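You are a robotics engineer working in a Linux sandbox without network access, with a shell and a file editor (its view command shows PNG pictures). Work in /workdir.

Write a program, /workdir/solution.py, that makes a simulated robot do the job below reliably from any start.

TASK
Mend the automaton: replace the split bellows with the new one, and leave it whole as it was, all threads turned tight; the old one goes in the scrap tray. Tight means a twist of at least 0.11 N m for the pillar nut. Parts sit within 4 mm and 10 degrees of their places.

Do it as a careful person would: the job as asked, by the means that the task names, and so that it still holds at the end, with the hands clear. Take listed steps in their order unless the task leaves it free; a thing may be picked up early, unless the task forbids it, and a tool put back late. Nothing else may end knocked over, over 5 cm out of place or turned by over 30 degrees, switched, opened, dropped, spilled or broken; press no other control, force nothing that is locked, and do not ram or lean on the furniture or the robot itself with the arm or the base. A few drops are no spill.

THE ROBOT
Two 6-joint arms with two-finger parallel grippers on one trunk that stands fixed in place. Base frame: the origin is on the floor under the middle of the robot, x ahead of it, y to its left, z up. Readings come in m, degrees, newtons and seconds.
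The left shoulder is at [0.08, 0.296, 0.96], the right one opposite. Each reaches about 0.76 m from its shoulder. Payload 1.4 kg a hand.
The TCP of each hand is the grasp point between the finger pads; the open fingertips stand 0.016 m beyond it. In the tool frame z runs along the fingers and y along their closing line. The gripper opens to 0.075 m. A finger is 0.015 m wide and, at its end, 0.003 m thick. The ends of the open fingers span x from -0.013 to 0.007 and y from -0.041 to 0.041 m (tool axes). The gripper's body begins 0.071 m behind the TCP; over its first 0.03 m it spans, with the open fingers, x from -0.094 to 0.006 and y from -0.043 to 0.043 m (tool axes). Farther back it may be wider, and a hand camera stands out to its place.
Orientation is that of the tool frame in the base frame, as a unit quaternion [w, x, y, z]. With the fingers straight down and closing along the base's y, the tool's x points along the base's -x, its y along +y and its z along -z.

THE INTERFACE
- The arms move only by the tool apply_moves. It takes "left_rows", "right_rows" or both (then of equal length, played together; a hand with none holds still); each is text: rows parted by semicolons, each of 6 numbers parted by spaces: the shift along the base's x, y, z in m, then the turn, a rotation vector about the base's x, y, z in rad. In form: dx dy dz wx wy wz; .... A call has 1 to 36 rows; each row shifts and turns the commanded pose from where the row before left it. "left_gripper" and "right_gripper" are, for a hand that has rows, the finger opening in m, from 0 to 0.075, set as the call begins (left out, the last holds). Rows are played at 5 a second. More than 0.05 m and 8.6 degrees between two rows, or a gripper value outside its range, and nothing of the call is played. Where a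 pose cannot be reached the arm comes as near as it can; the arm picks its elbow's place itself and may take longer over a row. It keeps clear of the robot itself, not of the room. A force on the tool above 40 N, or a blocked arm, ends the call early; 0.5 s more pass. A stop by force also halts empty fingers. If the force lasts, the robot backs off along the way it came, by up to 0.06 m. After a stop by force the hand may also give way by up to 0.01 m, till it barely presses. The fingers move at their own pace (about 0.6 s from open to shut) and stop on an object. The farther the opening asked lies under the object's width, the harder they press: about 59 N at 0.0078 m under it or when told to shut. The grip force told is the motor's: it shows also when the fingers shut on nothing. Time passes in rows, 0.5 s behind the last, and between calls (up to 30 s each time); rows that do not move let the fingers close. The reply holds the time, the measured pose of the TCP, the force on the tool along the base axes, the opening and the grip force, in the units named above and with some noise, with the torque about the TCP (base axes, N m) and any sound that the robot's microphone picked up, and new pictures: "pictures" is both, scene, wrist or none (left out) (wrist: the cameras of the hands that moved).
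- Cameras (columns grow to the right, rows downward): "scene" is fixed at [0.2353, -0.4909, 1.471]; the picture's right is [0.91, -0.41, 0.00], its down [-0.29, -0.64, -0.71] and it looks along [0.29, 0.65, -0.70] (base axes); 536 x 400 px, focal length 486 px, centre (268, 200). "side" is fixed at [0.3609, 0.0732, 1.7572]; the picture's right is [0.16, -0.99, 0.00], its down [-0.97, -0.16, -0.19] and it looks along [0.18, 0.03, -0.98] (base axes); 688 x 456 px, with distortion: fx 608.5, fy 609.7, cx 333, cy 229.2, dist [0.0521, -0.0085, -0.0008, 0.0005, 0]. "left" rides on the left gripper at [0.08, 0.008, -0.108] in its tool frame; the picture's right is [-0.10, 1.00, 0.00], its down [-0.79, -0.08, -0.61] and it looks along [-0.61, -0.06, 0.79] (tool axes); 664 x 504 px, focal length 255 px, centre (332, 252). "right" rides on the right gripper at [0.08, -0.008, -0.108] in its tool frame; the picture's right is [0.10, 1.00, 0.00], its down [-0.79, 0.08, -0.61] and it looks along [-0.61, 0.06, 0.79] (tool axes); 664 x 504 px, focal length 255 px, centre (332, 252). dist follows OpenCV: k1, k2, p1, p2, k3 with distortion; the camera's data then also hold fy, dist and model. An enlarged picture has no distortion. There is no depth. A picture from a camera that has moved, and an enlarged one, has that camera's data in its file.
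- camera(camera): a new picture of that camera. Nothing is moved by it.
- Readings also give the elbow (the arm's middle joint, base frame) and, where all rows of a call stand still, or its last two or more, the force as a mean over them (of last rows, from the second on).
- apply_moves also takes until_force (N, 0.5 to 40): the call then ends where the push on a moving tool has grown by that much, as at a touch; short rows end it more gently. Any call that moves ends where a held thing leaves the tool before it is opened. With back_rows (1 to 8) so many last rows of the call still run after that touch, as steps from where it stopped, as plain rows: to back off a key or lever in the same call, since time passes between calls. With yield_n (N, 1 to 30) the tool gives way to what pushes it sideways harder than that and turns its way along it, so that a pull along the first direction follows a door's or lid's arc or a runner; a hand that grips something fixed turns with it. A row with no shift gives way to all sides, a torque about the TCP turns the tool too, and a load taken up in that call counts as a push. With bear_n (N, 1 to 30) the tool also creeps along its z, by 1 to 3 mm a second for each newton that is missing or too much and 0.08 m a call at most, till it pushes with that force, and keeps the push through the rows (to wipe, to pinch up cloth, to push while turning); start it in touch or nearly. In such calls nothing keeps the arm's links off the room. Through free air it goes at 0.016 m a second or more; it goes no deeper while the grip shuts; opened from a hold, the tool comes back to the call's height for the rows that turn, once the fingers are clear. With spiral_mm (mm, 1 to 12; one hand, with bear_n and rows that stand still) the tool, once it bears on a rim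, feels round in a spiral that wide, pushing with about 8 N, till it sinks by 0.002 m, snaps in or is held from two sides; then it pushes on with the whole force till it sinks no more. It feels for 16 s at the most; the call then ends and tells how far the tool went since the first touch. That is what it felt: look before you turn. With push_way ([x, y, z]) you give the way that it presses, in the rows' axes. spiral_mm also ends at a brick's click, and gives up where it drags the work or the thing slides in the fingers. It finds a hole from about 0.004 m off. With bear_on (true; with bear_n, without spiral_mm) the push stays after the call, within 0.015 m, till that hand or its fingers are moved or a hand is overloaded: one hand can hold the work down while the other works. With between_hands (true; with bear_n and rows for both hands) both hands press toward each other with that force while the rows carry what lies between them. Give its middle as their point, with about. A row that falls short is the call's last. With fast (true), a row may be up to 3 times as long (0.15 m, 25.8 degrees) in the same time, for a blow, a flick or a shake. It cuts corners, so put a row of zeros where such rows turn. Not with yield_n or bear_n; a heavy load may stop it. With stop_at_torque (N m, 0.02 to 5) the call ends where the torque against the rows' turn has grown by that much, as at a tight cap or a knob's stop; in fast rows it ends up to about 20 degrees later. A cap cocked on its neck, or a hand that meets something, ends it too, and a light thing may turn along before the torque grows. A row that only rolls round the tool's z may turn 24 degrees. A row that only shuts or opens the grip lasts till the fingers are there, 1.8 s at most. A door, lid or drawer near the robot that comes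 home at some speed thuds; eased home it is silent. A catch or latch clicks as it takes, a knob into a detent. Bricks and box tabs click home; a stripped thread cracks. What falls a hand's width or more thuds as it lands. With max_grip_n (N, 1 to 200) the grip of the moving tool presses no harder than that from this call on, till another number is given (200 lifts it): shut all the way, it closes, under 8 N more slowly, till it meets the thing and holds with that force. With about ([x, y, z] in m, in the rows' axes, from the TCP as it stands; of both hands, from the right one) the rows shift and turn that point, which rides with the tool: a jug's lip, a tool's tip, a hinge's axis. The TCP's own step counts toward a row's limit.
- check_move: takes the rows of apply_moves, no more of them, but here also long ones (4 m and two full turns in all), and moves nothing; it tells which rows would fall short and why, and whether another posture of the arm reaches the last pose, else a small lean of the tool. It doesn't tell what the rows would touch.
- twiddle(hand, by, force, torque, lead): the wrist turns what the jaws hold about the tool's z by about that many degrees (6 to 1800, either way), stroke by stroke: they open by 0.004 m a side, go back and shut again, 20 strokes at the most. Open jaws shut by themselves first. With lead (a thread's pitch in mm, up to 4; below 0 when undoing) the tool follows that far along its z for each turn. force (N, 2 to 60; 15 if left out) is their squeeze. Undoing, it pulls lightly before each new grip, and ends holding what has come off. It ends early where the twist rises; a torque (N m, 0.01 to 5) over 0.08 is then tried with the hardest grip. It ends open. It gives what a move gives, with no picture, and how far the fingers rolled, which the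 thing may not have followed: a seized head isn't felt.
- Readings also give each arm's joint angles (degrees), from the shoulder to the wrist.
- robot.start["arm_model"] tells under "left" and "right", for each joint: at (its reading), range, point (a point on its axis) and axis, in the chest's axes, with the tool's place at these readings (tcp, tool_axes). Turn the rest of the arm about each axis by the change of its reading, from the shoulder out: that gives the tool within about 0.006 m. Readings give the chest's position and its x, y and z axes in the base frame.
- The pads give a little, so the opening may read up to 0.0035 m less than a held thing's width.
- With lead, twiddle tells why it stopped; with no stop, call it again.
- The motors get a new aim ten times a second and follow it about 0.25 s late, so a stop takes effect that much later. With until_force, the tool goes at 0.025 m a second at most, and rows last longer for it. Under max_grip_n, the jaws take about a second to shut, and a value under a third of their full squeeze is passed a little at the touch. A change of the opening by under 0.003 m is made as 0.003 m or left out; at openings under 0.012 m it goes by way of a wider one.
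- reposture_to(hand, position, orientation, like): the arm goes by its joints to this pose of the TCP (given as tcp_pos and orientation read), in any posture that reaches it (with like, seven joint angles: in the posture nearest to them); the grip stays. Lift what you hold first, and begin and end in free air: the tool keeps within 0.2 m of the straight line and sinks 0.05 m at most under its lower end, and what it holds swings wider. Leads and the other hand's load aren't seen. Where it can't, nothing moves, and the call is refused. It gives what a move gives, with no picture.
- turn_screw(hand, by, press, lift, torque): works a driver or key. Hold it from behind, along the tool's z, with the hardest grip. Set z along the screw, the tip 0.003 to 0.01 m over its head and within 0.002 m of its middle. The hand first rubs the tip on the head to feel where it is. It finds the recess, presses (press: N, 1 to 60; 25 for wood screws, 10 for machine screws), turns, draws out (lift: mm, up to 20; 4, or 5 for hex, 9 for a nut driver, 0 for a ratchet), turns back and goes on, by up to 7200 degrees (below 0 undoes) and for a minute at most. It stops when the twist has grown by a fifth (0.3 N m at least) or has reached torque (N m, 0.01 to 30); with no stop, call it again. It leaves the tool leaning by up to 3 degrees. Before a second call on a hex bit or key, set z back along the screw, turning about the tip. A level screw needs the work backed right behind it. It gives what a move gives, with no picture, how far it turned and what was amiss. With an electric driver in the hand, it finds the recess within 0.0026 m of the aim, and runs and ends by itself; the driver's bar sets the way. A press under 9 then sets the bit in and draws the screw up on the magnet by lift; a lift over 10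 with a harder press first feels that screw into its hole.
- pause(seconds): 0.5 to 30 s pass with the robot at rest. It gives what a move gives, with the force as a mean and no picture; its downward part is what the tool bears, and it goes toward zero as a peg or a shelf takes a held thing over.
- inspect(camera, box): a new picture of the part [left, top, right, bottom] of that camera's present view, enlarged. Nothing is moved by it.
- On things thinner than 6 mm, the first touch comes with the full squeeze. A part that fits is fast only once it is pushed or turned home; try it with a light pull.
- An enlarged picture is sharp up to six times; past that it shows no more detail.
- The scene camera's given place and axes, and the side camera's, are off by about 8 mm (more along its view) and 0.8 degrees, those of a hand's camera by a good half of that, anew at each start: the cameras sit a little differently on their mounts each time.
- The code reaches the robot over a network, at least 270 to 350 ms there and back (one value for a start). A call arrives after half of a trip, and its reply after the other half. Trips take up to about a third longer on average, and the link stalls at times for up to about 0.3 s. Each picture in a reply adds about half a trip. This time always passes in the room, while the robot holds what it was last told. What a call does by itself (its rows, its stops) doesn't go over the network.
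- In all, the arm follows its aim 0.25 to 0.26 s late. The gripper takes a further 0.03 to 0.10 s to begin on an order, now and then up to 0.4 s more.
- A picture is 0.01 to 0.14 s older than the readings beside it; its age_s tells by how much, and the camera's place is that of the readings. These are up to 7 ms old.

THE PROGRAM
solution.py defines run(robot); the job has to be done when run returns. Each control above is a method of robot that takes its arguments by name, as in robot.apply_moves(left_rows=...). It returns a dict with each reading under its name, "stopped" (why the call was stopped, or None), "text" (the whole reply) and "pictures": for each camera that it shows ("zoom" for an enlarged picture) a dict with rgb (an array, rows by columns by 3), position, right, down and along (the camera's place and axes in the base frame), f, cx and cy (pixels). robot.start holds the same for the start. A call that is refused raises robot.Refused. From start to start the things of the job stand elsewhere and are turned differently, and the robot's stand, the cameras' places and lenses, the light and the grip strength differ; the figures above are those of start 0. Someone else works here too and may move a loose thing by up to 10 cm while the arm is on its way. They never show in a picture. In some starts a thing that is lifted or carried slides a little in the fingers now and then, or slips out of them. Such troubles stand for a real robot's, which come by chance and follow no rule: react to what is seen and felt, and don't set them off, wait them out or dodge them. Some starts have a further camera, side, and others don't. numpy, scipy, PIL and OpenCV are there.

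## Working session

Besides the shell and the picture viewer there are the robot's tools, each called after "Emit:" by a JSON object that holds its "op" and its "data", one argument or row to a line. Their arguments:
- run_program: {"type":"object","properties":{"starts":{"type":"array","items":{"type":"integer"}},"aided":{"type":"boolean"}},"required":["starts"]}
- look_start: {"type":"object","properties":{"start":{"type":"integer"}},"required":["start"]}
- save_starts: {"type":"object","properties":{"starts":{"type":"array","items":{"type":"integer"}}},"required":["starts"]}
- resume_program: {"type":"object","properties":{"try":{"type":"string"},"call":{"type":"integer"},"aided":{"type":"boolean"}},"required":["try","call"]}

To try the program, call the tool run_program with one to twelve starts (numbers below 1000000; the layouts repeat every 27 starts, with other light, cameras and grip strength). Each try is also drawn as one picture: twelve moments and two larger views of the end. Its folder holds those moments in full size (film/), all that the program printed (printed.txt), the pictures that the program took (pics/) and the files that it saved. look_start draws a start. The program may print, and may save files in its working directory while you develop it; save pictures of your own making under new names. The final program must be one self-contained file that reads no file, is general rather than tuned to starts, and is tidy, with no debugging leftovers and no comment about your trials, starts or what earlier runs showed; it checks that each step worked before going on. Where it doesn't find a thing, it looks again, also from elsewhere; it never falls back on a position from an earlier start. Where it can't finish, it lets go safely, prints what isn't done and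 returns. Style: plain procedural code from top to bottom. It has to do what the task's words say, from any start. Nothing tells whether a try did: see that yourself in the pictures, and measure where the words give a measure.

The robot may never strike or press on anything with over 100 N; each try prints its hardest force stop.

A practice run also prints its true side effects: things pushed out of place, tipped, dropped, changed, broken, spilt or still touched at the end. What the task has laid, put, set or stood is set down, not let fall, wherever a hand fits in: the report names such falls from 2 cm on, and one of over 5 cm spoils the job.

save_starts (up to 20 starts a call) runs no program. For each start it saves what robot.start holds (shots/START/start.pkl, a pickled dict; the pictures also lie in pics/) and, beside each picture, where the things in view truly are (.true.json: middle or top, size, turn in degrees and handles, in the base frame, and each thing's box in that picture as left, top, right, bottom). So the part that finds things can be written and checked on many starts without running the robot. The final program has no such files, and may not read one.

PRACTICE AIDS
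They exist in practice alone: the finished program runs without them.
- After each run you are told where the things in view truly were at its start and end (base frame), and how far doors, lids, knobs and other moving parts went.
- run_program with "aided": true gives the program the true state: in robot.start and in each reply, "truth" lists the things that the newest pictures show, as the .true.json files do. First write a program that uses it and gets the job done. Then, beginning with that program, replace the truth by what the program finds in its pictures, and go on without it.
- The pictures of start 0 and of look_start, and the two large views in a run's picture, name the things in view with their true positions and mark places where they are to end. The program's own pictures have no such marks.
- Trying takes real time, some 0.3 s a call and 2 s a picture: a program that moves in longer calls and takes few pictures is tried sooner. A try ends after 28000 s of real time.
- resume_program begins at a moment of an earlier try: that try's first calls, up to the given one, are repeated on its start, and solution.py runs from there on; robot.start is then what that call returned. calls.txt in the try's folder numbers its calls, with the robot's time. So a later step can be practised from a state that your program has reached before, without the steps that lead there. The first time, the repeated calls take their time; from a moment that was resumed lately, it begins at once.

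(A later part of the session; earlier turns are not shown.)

View /workdir/dev/out.png

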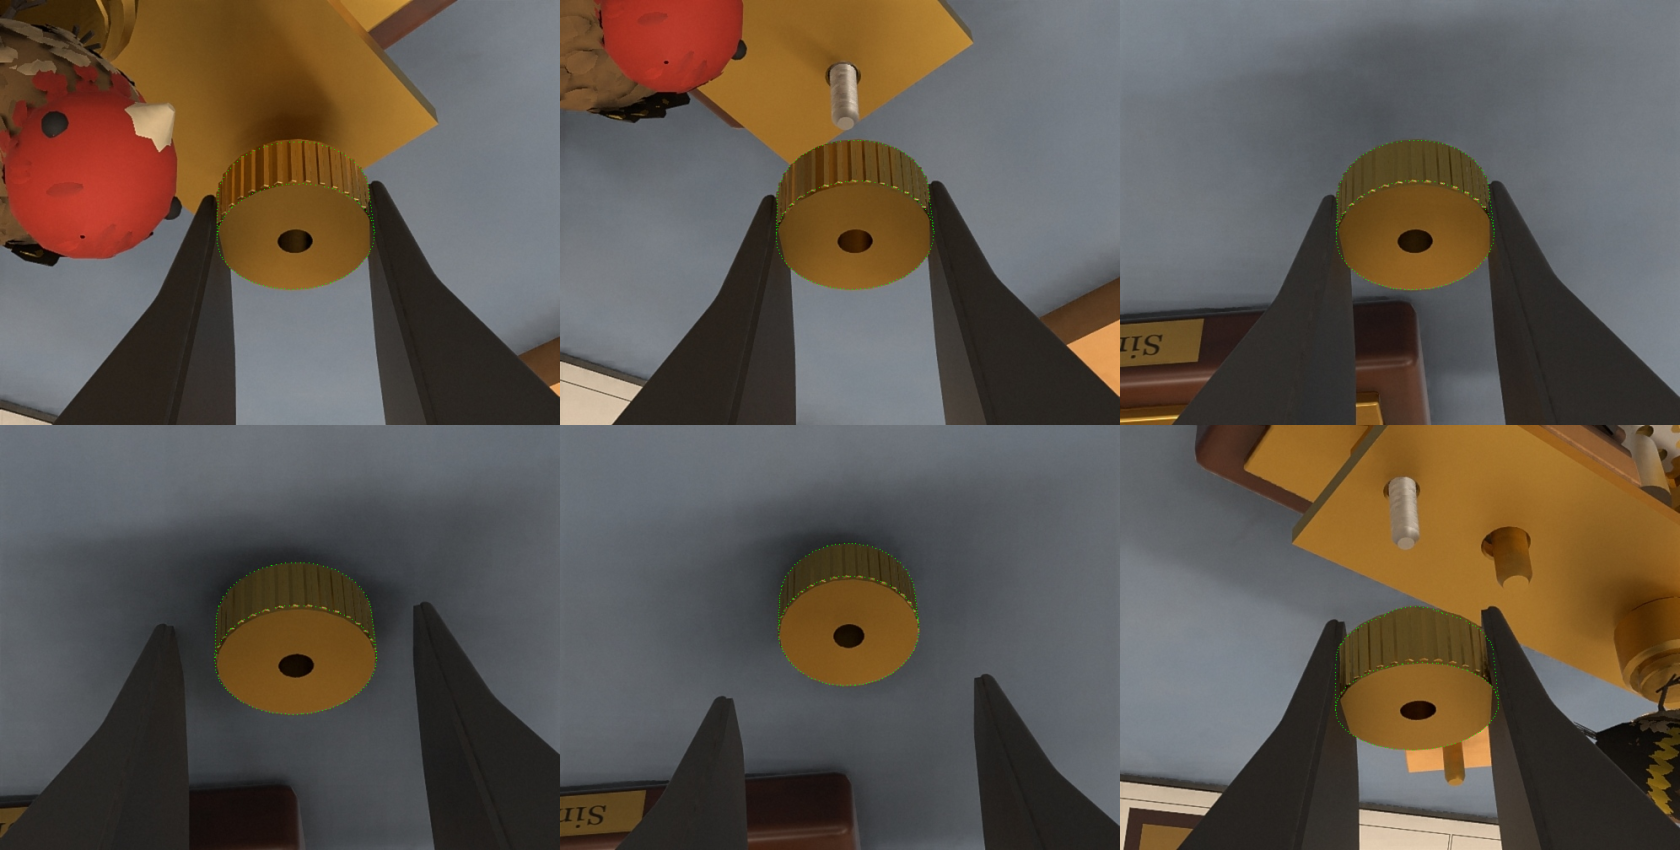

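```bash
cd /workdir && ls src dev runs && wc -l src/*.py dev/*.py
```

```text
dev:
arm0.py
base0.py
e1.py
e2.py
e3.py
e4.py
e5.py
e6.py
e7.py
e8.py
geo0.py
hooks.py
kin.py
lib4.py
lib6.py
m_scene0.png
m_scene1.png
m_side0.png
m_side1.png
mk.py
mk.sh
mont.py
out.png
tune.py
vis0.py

runs:
002_start0
003_start8
004_start0
004_start8
005_start0
006_start0
007_start0
008_start0
008_start3
008_start8
008_start9
009_start0
009_start3
009_start8
009_start9
010_start0
011_start0
012_start0
013_start0
013_start3
013_start9

src:
a_geometry.py
b_models.py
c_vision.py
d_arm.py
e_sight.py
  124 src/a_geometry.py
   92 src/b_models.py
  163 src/c_vision.py
  151 src/d_arm.py
   81 src/e_sight.py
  146 dev/arm0.py
   55 dev/base0.py
   16 dev/e1.py
   24 dev/e2.py
   30 dev/e3.py
   61 dev/e4.py
   40 dev/e5.py
   56 dev/e6.py
   76 dev/e7.py
   16 dev/e8.py
   16 dev/geo0.py
   55 dev/hooks.py
   40 dev/kin.py
   27 dev/lib4.py
   43 dev/lib6.py
   12 dev/mk.py
   19 dev/mont.py
   19 dev/tune.py
  138 dev/vis0.py
 1500 total
```

```bash
cd /workdir && cat src/a_geometry.py src/b_models.py
```

```text
"""Mend the singing-bird automaton by changing its bellows.

Poses are 4 x 4 matrices; lengths are in metres and angles, unless they are
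rotation vectors, in degrees. Every thing is a set of convex solids whose edges
are fitted to the pictures of the hand cameras.
"""
import cv2
import numpy as np
from scipy.spatial import ConvexHull
from scipy.spatial.transform import Rotation


# ---------------------------------------------------------------- poses

def frame(position=(0, 0, 0), turn=(0, 0, 0)):
    pose = np.eye(4)
    pose[:3, :3] = Rotation.from_rotvec(turn).as_matrix()
    pose[:3, 3] = position
    return pose


def from_axes(position, axes):
    return frame(position, Rotation.from_matrix(np.transpose(axes)).as_rotvec())


def upright(position, yaw=0):
    return frame(position, (0, 0, np.radians(yaw)))


def inv(pose):
    return np.linalg.inv(pose)


def apply(pose, points):
    return np.asarray(points) @ pose[:3, :3].T + pose[:3, 3]


def turn_of(pose):
    return Rotation.from_matrix(pose[:3, :3]).as_rotvec()


def yaw_of(pose):
    return np.degrees(np.arctan2(-pose[0, 1], pose[1, 1]))


def difference(start, end):
    """The shift and the turn, in base axes, that lead from one pose to another."""
    return np.r_[end[:3, 3] - start[:3, 3], turn_of(end @ inv(start))]


def changed(pose, change):
    result = frame(turn=change[3:]) @ pose
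    result[:3, 3] = pose[:3, 3] + change[:3]
    return result


def raised(pose, height):
    return frame((0, 0, height)) @ pose


def norm(vectors):
    return np.linalg.norm(vectors, axis=-1)


# ---------------------------------------------------------------- solids

def solid(points, colour):
    """A convex body. With no colour it only hides what lies behind it."""
    points = np.array(points, float)
    hull = ConvexHull(points)
    normals = hull.equations[:, :3]
    edges = np.array([(i, j, *np.delete(corners, k))
                      for i, corners in enumerate(hull.simplices)
                      for k, j in enumerate(hull.neighbors[i])
                      if j > i and normals[i] @ normals[j] < .9999])
    planes = np.unique(hull.equations.round(7), axis=0)
    top, side = colour or np.full((2, 3), np.nan)
    return dict(planes=planes, ends=points[edges[:, 2:]], normals=normals[edges[:, :2]],
                colours=np.where(planes[:, 2:3] > .7, top, side), fitted=colour is not None)


def corners(half_x, half_y, heights, at=(0, 0)):
    return np.array([(at[0] + a * half_x, at[1] + b * half_y, z)
                     for a in (-1, 1) for b in (-1, 1) for z in heights])


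def box(half_x, half_y, heights, colour, at=(0, 0)):
    return solid(corners(half_x, half_y, heights, at), colour)


def rod(radius, heights, colour, at=(0, 0)):
    return solid([(at[0] + radius * np.cos(a), at[1] + radius * np.sin(a), z)
                  for a in np.arange(32) * np.pi / 16 for z in heights], colour)


def rounded_box(half_x, half_y, height, radius, colour):
    angles = np.radians([0, 30, 60, 90])
    ways = np.array([(np.cos(a) * np.cos(b), np.sin(a) * np.cos(b), np.sin(b))
                     for a in angles for b in angles])
    octant = np.array([half_x, half_y, height / 2]) - radius + radius * ways
    signs = corners(1, 1, (-1, 1))
    return solid(np.vstack([octant * sign for sign in signs]) + (0, 0, height / 2), colour)


def placed(solids, pose):
    result = []
    for body in solids:
        normals = body['planes'][:, :3] @ pose[:3, :3].T
        planes = np.c_[normals, body['planes'][:, 3] - normals @ pose[:3, 3]]
        result.append(dict(body, planes=planes, ends=apply(pose, body['ends']),
                           normals=body['normals'] @ pose[:3, :3].T))
    return result


def points_of(solids):
    return np.vstack([body['ends'].reshape(-1, 3) for body in solids])


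def distance_to(solids, points):
    """Roughly how far each point lies outside the nearest of the solids."""
    return np.min([(points @ body['planes'][:, :3].T + body['planes'][:, 3]).max(1)
                   for body in solids], axis=0)


# ---------------------------------------------------------------- the things

# Colours of top and side faces: log red/green, log green/blue, log brightness.
TABLE = (-.05, -.05, .3)
WOOD = ((.32, .2, -.35), (.25, .1, -.5))
BRASS = ((.35, .87, .1), (.43, 1.05, -.2))
LABEL = ((.25, .54, -.18),) * 2
STEEL = ((.15, .2, .2), (.18, .27, 0))
PINE = ((.33, .55, .5), (.38, .55, .1))
NEW_FOLDS = ((.12, .2, .1),) * 2
OLD_FOLDS = ((.3, .26, -.7),) * 2
HOLE = ((.09, .11, -.7),) * 2

# Places in the bed's frame: its origin is on the table, x away from the label.
PILLAR_Y = .062
FLOOR_Z = .024
PLATE_Z = .0606
NUT_Z = .0643
STUD_TOP_Z = .078
BOSS_Y = .012
BELLOWS_Y = -.036
PITCH = .0008


def bed_solids():
    solids = [rounded_box(.055, .085, .021, .005, WOOD),
              box(.045, .075, (.021, FLOOR_Z), BRASS),
              box(.0002, .0352, (.0039, .0166), LABEL, (-.055, 0)),
              rod(.025, (FLOOR_Z, .04), None, (.008, .03)),
              rod(.012, (FLOOR_Z, .045), None, (-.011, -.002))]
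    for y in (-PILLAR_Y, PILLAR_Y):
        solids += [rod(.0035, (FLOOR_Z, PLATE_Z), BRASS, (0, y)),
                   rod(.0024, (PLATE_Z, STUD_TOP_Z), STEEL, (0, y))]
    return solids


def plate_solids():
    return [box(.023, .0724, (0, .0037), BRASS),
            rod(.0101, (.0037, .0174), BRASS, (0, BOSS_Y))]


def finch_solids():
    return [box(.028, .013, (.018, .068), None, (0, BOSS_Y))]


def nut_solids():
    return [rod(.0126, (.0057, .0149), BRASS), rod(.0067, (0, .0057), BRASS)]


def bellows_solids(folds):
    return [box(.026, .022, (0, .034), None), rod(.003, (.034, .051), BRASS)]


def finger_solids(gap):
    profile = [(.007, -.0006, .017), (-.0075, -.0006, .017), (.007, .004, .017),
               (-.0075, .004, .017), (.007, -.0006, -.08), (.007, .027, -.08),
               (-.105, -.0006, -.08), (-.105, .027, -.08)]
    fingers = [solid([(x, side * (gap / 2 + y), z) for x, y, z in profile], None)
               for side in (-1, 1)]
    return fingers + [box(.06, .06, (-.13, -.064), None, (-.045, 0))]


def add_thing(job, name, solids, pose, parent=None):
    """A thing rides on its parent, another thing or a hand; with none it is on the table."""
    job['things'][name] = dict(name=name, solids=solids, pose=pose, parent=parent)
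    return job['things'][name]


def where(thing):
    return thing['pose'] if thing['parent'] is None else where(thing['parent']) @ thing['pose']


def put(thing, pose, parent=None):
    thing.update(parent=parent, pose=pose if parent is None else inv(where(parent)) @ pose)


def rides_on(thing, other):
    return thing is other or (thing['parent'] is not None and rides_on(thing['parent'], other))


def solids_of(things, view):
    return [body for thing in things for body in placed(thing['solids'], inv(view) @ where(thing))]


def with_riders(job, thing):
    return [other for other in job['things'].values() if rides_on(other, thing)]


def all_but(job, thing):
    return [other for other in job['things'].values() if not rides_on(other, thing)]
```

```bash
cd /workdir && cat src/c_vision.py src/d_arm.py src/e_sight.py
```

```text
# ---------------------------------------------------------------- fitting edges in pictures

COLOUR_WEIGHT = np.array([2., 1., .7], np.float32)


def camera_pose(picture):
    return from_axes(picture['position'], [picture['right'], picture['down'], picture['along']])


def pixels(picture, points):
    centre = (picture['cx'] - .5, picture['cy'] - .5)
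    return points[..., :2] / np.maximum(points[..., 2:], 1e-3) * picture['f'] + centre


def rays(picture, spots):
    centre = (picture['cx'] - .5, picture['cy'] - .5)
    return np.concatenate([(spots - centre) / picture['f'], np.ones_like(spots[..., :1])], -1)


def in_picture(picture, spots):
    height, width = picture['rgb'].shape[:2]
    return (spots > 4).all(-1) & (spots < (width - 5, height - 5)).all(-1)


def tones(picture):
    if 'tones' not in picture:
        light = cv2.GaussianBlur(picture['rgb'].astype(np.float32), (0, 0), .8) + 10
        red, green, blue = cv2.split(light)
        picture['tones'] = np.log(np.dstack([red / green, green / blue, light.mean(2) / 100]))
    return picture['tones']


def sample(image, spots):
    spots = spots.astype(np.float32)
    return cv2.remap(image, spots[..., 0], spots[..., 1], cv2.INTER_LINEAR,
                     borderMode=cv2.BORDER_REPLICATE)


def cast(solids, ways):
    """The depth and the colour that rays from the origin meet."""
    depth = np.full(len(ways), 9.)
    colour = np.tile(TABLE, (len(ways), 1))
    for body in solids:
        slope = ways @ body['planes'][:, :3].T
        slope[np.abs(slope) < 1e-9] = 1e-9
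        reach = -body['planes'][:, 3] / slope
        entries = np.where(slope < 0, reach, -9)
        entry = entries.max(1)
        hit = (entry < np.where(slope > 0, reach, 9).min(1)) & (entry > 0) & (entry < depth)
        depth[hit] = entry[hit]
        colour[hit] = body['colours'][entries[hit].argmax(1)]
    return depth, colour


def outline(solids, spacing):
    """Points on the silhouettes and creases that face the origin, with their directions."""
    points, ways = [], []
    for body in solids:
        front = np.einsum('ijk,ik->ij', body['normals'], body['ends'][:, 0]) < 0
        sharp = np.einsum('ik,ik->i', body['normals'][:, 0], body['normals'][:, 1]) < .6
        ends = body['ends'][(front[:, 0] != front[:, 1]) | (front[:, 0] & sharp)]
        if body['fitted'] and len(ends):
            lengths = norm(ends[:, 1] - ends[:, 0])
            along = (ends[:, 1] - ends[:, 0]) / lengths[:, None]
            total = np.cumsum(lengths)
            marks = np.arange(spacing / 2, total[-1], spacing)
            edge = np.searchsorted(total, marks)
            points.append(ends[edge, 1] - along[edge] * (total[edge] - marks)[:, None])
            ways.append(along[edge])
    return np.vstack(points), np.vstack(ways)


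def expected_edges(picture, solids, pose, others, spacing):
    """Visible edge points: in the thing's frame, as pixels, their normals and colour steps."""
    seen = placed(solids, pose)
    points, ways = outline(seen, spacing)
    spots = pixels(picture, points)
    along = pixels(picture, points + 1e-4 * ways) - spots
    normals = along[:, ::-1] * (1, -1) / np.maximum(norm(along), 1e-9)[:, None]
    keep = (points[:, 2] > .02) & in_picture(picture, spots)
    points, spots, normals = points[keep], spots[keep], normals[keep]
    before, on, after = [cast(seen + others, rays(picture, spots + side * normals))
                         for side in (-1.5, 0, 1.5)]
    steps = (after[1] - before[1]) * COLOUR_WEIGHT
    keep = (on[0] > points[:, 2] - .0008) & (np.nan_to_num(norm(steps)) > .15)
    return apply(inv(pose), points[keep]), spots[keep], normals[keep], steps[keep]


def seek_edges(picture, spots, normals, steps, reach):
    """How far along each normal the expected colour step lies, and a weight for it."""
    offsets = np.arange(-reach - 2, reach + 3)
    lines = sample(tones(picture), spots[:, None] + normals[:, None] * offsets[:, None])
    rise = np.einsum('ijk,ik->ij', (lines[:, 2:] - lines[:, :-2]) * COLOUR_WEIGHT,
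                     steps / norm(steps)[:, None] ** 2)
    middle = rise[:, 1:-1]
    peak = (middle >= rise[:, :-2]) & (middle >= rise[:, 2:])
    score = np.minimum(middle, .6) * np.exp(-.5 * (offsets[2:-2] / reach) ** 2) * peak
    best = score.argmax(1)
    a, b, c = [rise[np.arange(len(spots)), best + k] for k in range(3)]
    fraction = np.clip(.5 * (a - c) / np.minimum(a - 2 * b + c, -1e-6), -.5, .5)
    return offsets[best + 2] + fraction, (score.max(1) > .1) * np.minimum(norm(steps), .8)


def refine(pose, misses, weights, prior, spread):
    """Robust least squares for a pose that is known beforehand to within `spread`."""
    stiffness = 1 / np.square(spread)
    for rounds in range(8):
        miss = misses(pose)
        slopes = np.array([misses(pose @ frame(e[:3], e[3:])) - miss
                           for e in np.eye(6) * 1e-5]).T / 1e-5
        weighted = slopes.T * .3 * weights / (1 + miss ** 2) ** (1 if rounds < 3 else 1.5)
        off = inv(prior) @ pose
        change = -np.linalg.solve(weighted @ slopes + np.diag(stiffness),
                                  weighted @ miss + np.r_[off[:3, 3], turn_of(off)] * stiffness)
        pose = pose @ frame(change[:3], change[3:])
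    return pose


def fit(picture, solids, others, prior, spread, start, reaches, spacing):
    """A thing's pose in the camera's frame, and the share of its edges that are found."""
    pose = start
    for reach in reaches:
        points, spots, normals, steps = expected_edges(picture, solids, pose, others, spacing)
        if len(points) < 20:
            return pose, 0
        span = reach * picture['f'] / np.median(apply(pose, points)[:, 2])
        offsets, weights = seek_edges(picture, spots, normals, steps, int(max(3, span)))
        found = spots + normals * offsets[:, None]

        def misses(trial):
            return ((pixels(picture, apply(trial, points)) - found) * normals).sum(1) / max(.7, span / 4)

        pose = refine(pose, misses, weights, prior, spread)
    return pose, np.mean((weights > 0) & (np.abs(misses(pose)) < 1.5))


def slide(picture, solids, others, prior, spread, reach, spacing):
    """Slide a thing's outline over the picture, as far as `reach`, to where it matches best."""
    points, spots, normals, steps = expected_edges(picture, solids, prior, others, spacing)
    if len(points) < 10:
        return prior, 0
    span = reach * picture['f'] / np.median(apply(prior, points)[:, 2])
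    stride = max(2, span / 35)
    image = cv2.GaussianBlur(tones(picture), (0, 0), .75 * stride) * COLOUR_WEIGHT
    offsets = np.arange(-span, span + 1, stride)
    shifts = np.stack(np.meshgrid(offsets, offsets), -1).reshape(-1, 2)
    weights = np.minimum(norm(steps), .8)
    middle, across = spots.mean(0), stride * normals[:, None]
    matches = []
    for roll in (-4, 0, 4):
        for scale in (.94, 1, 1.06):
            shape = scale * (spots - middle) @ upright((0, 0, 0), roll)[:2, :2].T + middle
            trials = shape[:, None] + shifts
            rise = np.einsum('ijk,ik->ij', sample(image, trials + across) - sample(image, trials - across),
                             steps / norm(steps)[:, None] ** 2)
            scores = weights @ np.clip(rise, -.2, .5) / weights.sum()
            matches.append((scores.max(), shape + shifts[scores.argmax()]))
    score, found = max(matches, key=lambda match: match[0])
    size = max(4, span)
    return refine(prior, lambda trial: (pixels(picture, apply(trial, points)) - found).ravel() / size,
                  size ** 2 / 4, prior, spread), score


# ---------------------------------------------------------------- the arms

JOINTS = [0, 1, 3, 4, 5, 6]
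PINCH = frame((0, 0, .010))
WIDE_OPEN = .075


def grasp(position, yaw, tilt):
    """The tool's pose that pinches at a place, with the fingers leaning out along `yaw`."""
    return upright(position, yaw) @ frame(turn=(0, np.radians(180 - tilt), 0)) @ inv(PINCH)


def new_hand(job, side):
    start = job['robot'].start
    picture = start['pictures'][side]
    hand = dict(name=side, parent=None, arm=start['arm_model'][side], chest=start['chest position'],
                lens={key: picture[key] for key in ('f', 'cx', 'cy')}, marks=[])
    take_reply(hand, start)
    hand.update(command=hand['reading'], mount=inv(camera_pose(picture)) @ hand['reading'])
    return hand


def take_reply(hand, reply):
    side = hand['name']
    w, x, y, z = reply[side + '_orientation']
    hand.update(reading=frame(reply[side + '_tcp_pos'], Rotation.from_quat([x, y, z, w]).as_rotvec()),
                joints=np.array(reply[side + '_joint angles'])[JOINTS],
                gap=reply[side + '_finger_gap'], force=np.array(reply[side + '_force']),
                torque=np.array(reply[side + '_torque']))
    hand['pose'] = changed(hand['reading'], error_at(hand, hand['joints']))
    hand['reply'] = {k: v for k, v in reply.items() if k not in ('pictures', 'truth', 'arm_model')}  #dev


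def forward(hand, joints):
    """The tool's pose at these joint angles, and its Jacobian."""
    arm, pose = hand['arm'], frame(hand['chest'])
    axes, pivots = [], []
    for i, angle in zip(JOINTS, joints):
        axis, pivot = np.array(arm['axis'][i]) / norm(arm['axis'][i]), np.array(arm['point'][i])
        axes.append(pose[:3, :3] @ axis)
        pivots.append(apply(pose, pivot))
        pose = pose @ frame(pivot, axis * np.radians(angle - arm['at'][i])) @ frame(-pivot)
    pose = pose @ from_axes(arm['tcp'], arm['tool_axes'])
    return pose, np.c_[np.cross(axes, pose[:3, 3] - np.array(pivots)), axes].T


def inverse(hand, goal, joints):
    """Joint angles for a pose and how far they stay from their limits (below 0: out of reach)."""
    low, high = np.array(hand['arm']['range'])[JOINTS].T
    low[2] = 16
    for _ in range(30):
        pose, jacobian = forward(hand, joints)
        miss = difference(pose, goal)
        if np.abs(miss).max() < 2e-4:
            return joints, np.minimum(joints - low, high - joints).min()
        step = np.degrees(np.linalg.solve(jacobian.T @ jacobian + 1e-5 * np.eye(6), jacobian.T @ miss))
        joints = np.clip(joints + step * min(1, 20 / np.abs(step).max()), low, high)
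    return joints, -1


def posture(hand, joints):
    """How offsets of the joints, the shoulder and the tool would show at these joint angles."""
    pose, jacobian = forward(hand, joints)
    lever = pose[:3, 3] - np.add(hand['chest'], hand['arm']['point'][0])
    one, none, turn = np.eye(3), np.zeros((3, 3)), pose[:3, :3]
    shoulder = np.block([[one * .015, np.cross(one, lever).T * .025], [none, one * .025]])
    tool = np.block([[turn * .005, none], [none, turn * .01]])
    return dict(joints=joints, effects=np.c_[jacobian * .05, shoulder, tool], count=len(hand['marks']))


def covariance(a, b):
    alike = np.exp(-.5 * np.sum(((a['joints'] - b['joints']) / (25, 25, 25, 25, 25, 50)) ** 2))
    lately = np.exp(-abs(a['count'] - b['count']) / 3)
    return a['effects'] @ b['effects'].T + np.diag(
        np.repeat([.003, .004], 3) ** 2 * alike + np.repeat([.0008, .002], 3) ** 2 * lately)


def add_mark(hand, true_pose):
    """Learn how far the readings are off from one more sighting of the hand's true pose."""
    marks = hand['marks']
    marks.append(dict(posture(hand, hand['joints']), error=difference(hand['reading'], true_pose)))
    table = np.block([[covariance(a, b) for b in marks[-40:]] for a in marks[-40:]])
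    noise = np.diag(np.tile(np.repeat([.0002, .002], 3) ** 2, len(marks[-40:])))
    hand['shares'] = np.linalg.solve(table + noise, np.concatenate([m['error'] for m in marks[-40:]]))
    hand['pose'] = changed(hand['reading'], error_at(hand, hand['joints']))


def error_at(hand, joints):
    if not hand['marks']:
        return np.zeros(6)
    here = dict(posture(hand, joints), count=len(hand['marks']) - 1)
    return np.hstack([covariance(here, mark) for mark in hand['marks'][-40:]]) @ hand['shares']


def readings_for(hand, goals):
    """What the arm has to read at each of these true poses, and the least room at its joints."""
    joints, readings, least = hand['joints'], [], np.inf
    for goal in goals:
        for _ in range(2):
            joints, room = inverse(hand, changed(goal, -error_at(hand, joints)), joints)
        readings.append(changed(goal, -error_at(hand, joints)))
        least = min(least, room)
    return readings, least


def play(job, hand, commands, gap=None, wait=0, rest=0, stride=.03, turn=7.5, **options):
    """Lead the commanded pose through these poses; True if nothing stopped the arm."""
    rows, last = [np.zeros(6)] * wait, hand['command']
    for command in commands:
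        change = difference(last, command)
        count = int(np.ceil(max(norm(change[:3]) / stride, np.degrees(norm(change[3:])) / turn, .1)))
        rows += [change / count] * count
        last = command
    rows += [np.zeros(6)] * rest
    if gap is not None:
        options[hand['name'] + '_gripper'] = float(gap)
    for first in range(0, len(rows), 36):
        options[hand['name'] + '_rows'] = ';'.join(
            ' '.join('%.6f' % value for value in row) for row in rows[first:first + 36])
        reply = job['robot'].apply_moves(**options)
        take_reply(hand, reply)
        if reply['stopped'] or 'short by' in reply['text']:
            say('STOP', reply['stopped'], [l for l in reply['text'].split('\n') if 'short by' in l])  #dev
            hand['command'] = hand['reading']
            return False
    hand['command'] = last
    return True


def travel(job, hand, *goals, **options):
    return play(job, hand, readings_for(hand, goals)[0], **options)


def nudge(job, hand, goal, share=1., **options):
    """Move the command by what the hand still lacks, which keeps up its lead on the soft arm."""
    lack = difference(hand['reading'], readings_for(hand, [goal])[0][0])
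    return play(job, hand, [changed(hand['command'], share * lack)], **options)


def settle(job, hand, goal, within=.0006):
    for _ in range(6):
        lack = difference(hand['pose'], goal)
        if norm(lack[:2]) < within and abs(lack[2]) < 2 * within:
            return
        nudge(job, hand, goal, .6)


def set_fingers(job, hand, gap, force=30):
    return play(job, hand, [], gap=gap, rest=1, max_grip_n=force)


# ---------------------------------------------------------------- looking with a hand's camera

GOOD_FIT = .6


def eye(hand):
    return hand['pose'] @ inv(hand['mount'])


def zoom(job, hand, points):
    """An enlarged picture round some points that are given in the camera's frame."""
    whole = 2 * np.array([hand['lens']['cx'], hand['lens']['cy']])
    spots = np.clip(pixels(hand['lens'], points), 0, whole)
    low, high = spots.min(0), spots.max(0)
    size = whole * np.clip(((high - low + 16) / whole).max(), 1 / 6, 1)
    corner = np.clip((low + high - size) / 2, 0, whole - size)
    reply = job['robot'].inspect(camera=hand['name'], box=[int(v) for v in np.r_[corner, corner + size]])
    keep_picture(job, hand, reply)  #dev
    return reply['pictures']['zoom']


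def fingertip_picture(job, hand):
    return zoom(job, hand, apply(hand['mount'], corners(.016, .054, (.004, .028), (.006, 0))))


def calibrate(hand, pictures):
    """Find the camera's true place on the hand from the two fingertips; True if they agree.

    The fingers are dark and stay where they are from picture to picture, so the
    brightest value of each pixel leaves them on a clean ground.
    """
    light = np.max([cv2.GaussianBlur(p['rgb'].mean(2).astype(np.float32), (0, 0), .7) for p in pictures], 0)
    mount, half = hand['mount'], hand['gap'] / 2 + .00185
    offsets = np.arange(-.014, .014, .0001)
    tips = []
    for y in (-half, half):
        grid = apply(mount, (.006, y, .016) + offsets[None, :, None] * (0, 1, 0)
                     - offsets[:, None, None] * (.8, 0, .6))
        patch = sample(light, pixels(pictures[0], grid))
        level = (np.percentile(patch[-15:], 15) + np.percentile(patch[:100], 25)) / 2
        labels = cv2.connectedComponents((patch < level).astype(np.uint8))[1]
        if not labels[-1].any():
            return False
        rows, columns = np.nonzero(labels == np.bincount(labels[-1][labels[-1] > 0]).argmax())
        tips.append(grid[rows.min(), int(round(columns[rows < rows.min() + 5].mean()))])
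    span = (tips[1] - tips[0]) @ mount[:3, :3]
    say('tips', span * 1000)  #dev
    if norm(span[::2]) > .0012 or abs(span[1] / (2 * half) - 1) > .11:
        return False
    hand['mount'] = mount.copy()
    hand['mount'][:3, 3] = np.mean(tips, 0) * 2 * half / norm(span) - mount[:3, :3] @ (.006, 0, .016)
    say('mount', mm(inv(mount) @ hand['mount']))  #dev
    return True


def look_at(job, hand, thing, spread, reach=0.):
    """A thing's pose in the camera's frame, or None; `reach` is how far off it may lie."""
    solids = solids_of(with_riders(job, thing), where(thing))
    others = solids_of(all_but(job, thing), eye(hand)) + placed(finger_solids(hand['gap']), hand['mount'])
    prior = inv(eye(hand)) @ where(thing)
    extent = points_of([body for body in solids if body['fitted']])
    spacing = norm(np.ptp(extent, axis=0)) / 100
    picture = zoom(job, hand, apply(prior, extent + np.sign(extent - extent.mean(0)) * (reach + .002)))
    start = slide(picture, solids, others, prior, spread, reach, 2 * spacing)[0] if reach else prior
    pose, quality = fit(picture, solids, others, prior, spread, start,
                        np.array([2.2, 1.4, .7, .4]) * max(spacing, .001), spacing)
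    note_fit(job, hand, thing, picture, solids, others, prior, pose, quality, reach)  #dev
    return pose if quality > GOOD_FIT else None


def sight_bed(job, hand, reaches=(0, .015)):
    """Learn the hand's true pose from the bed."""
    bed = job['things']['bed']
    for reach in reaches:
        seen = look_at(job, hand, bed, np.repeat([.02, .1], 3), reach)
        if seen is not None:
            add_mark(hand, where(bed) @ inv(seen) @ hand['mount'])
            return True
    return False
```

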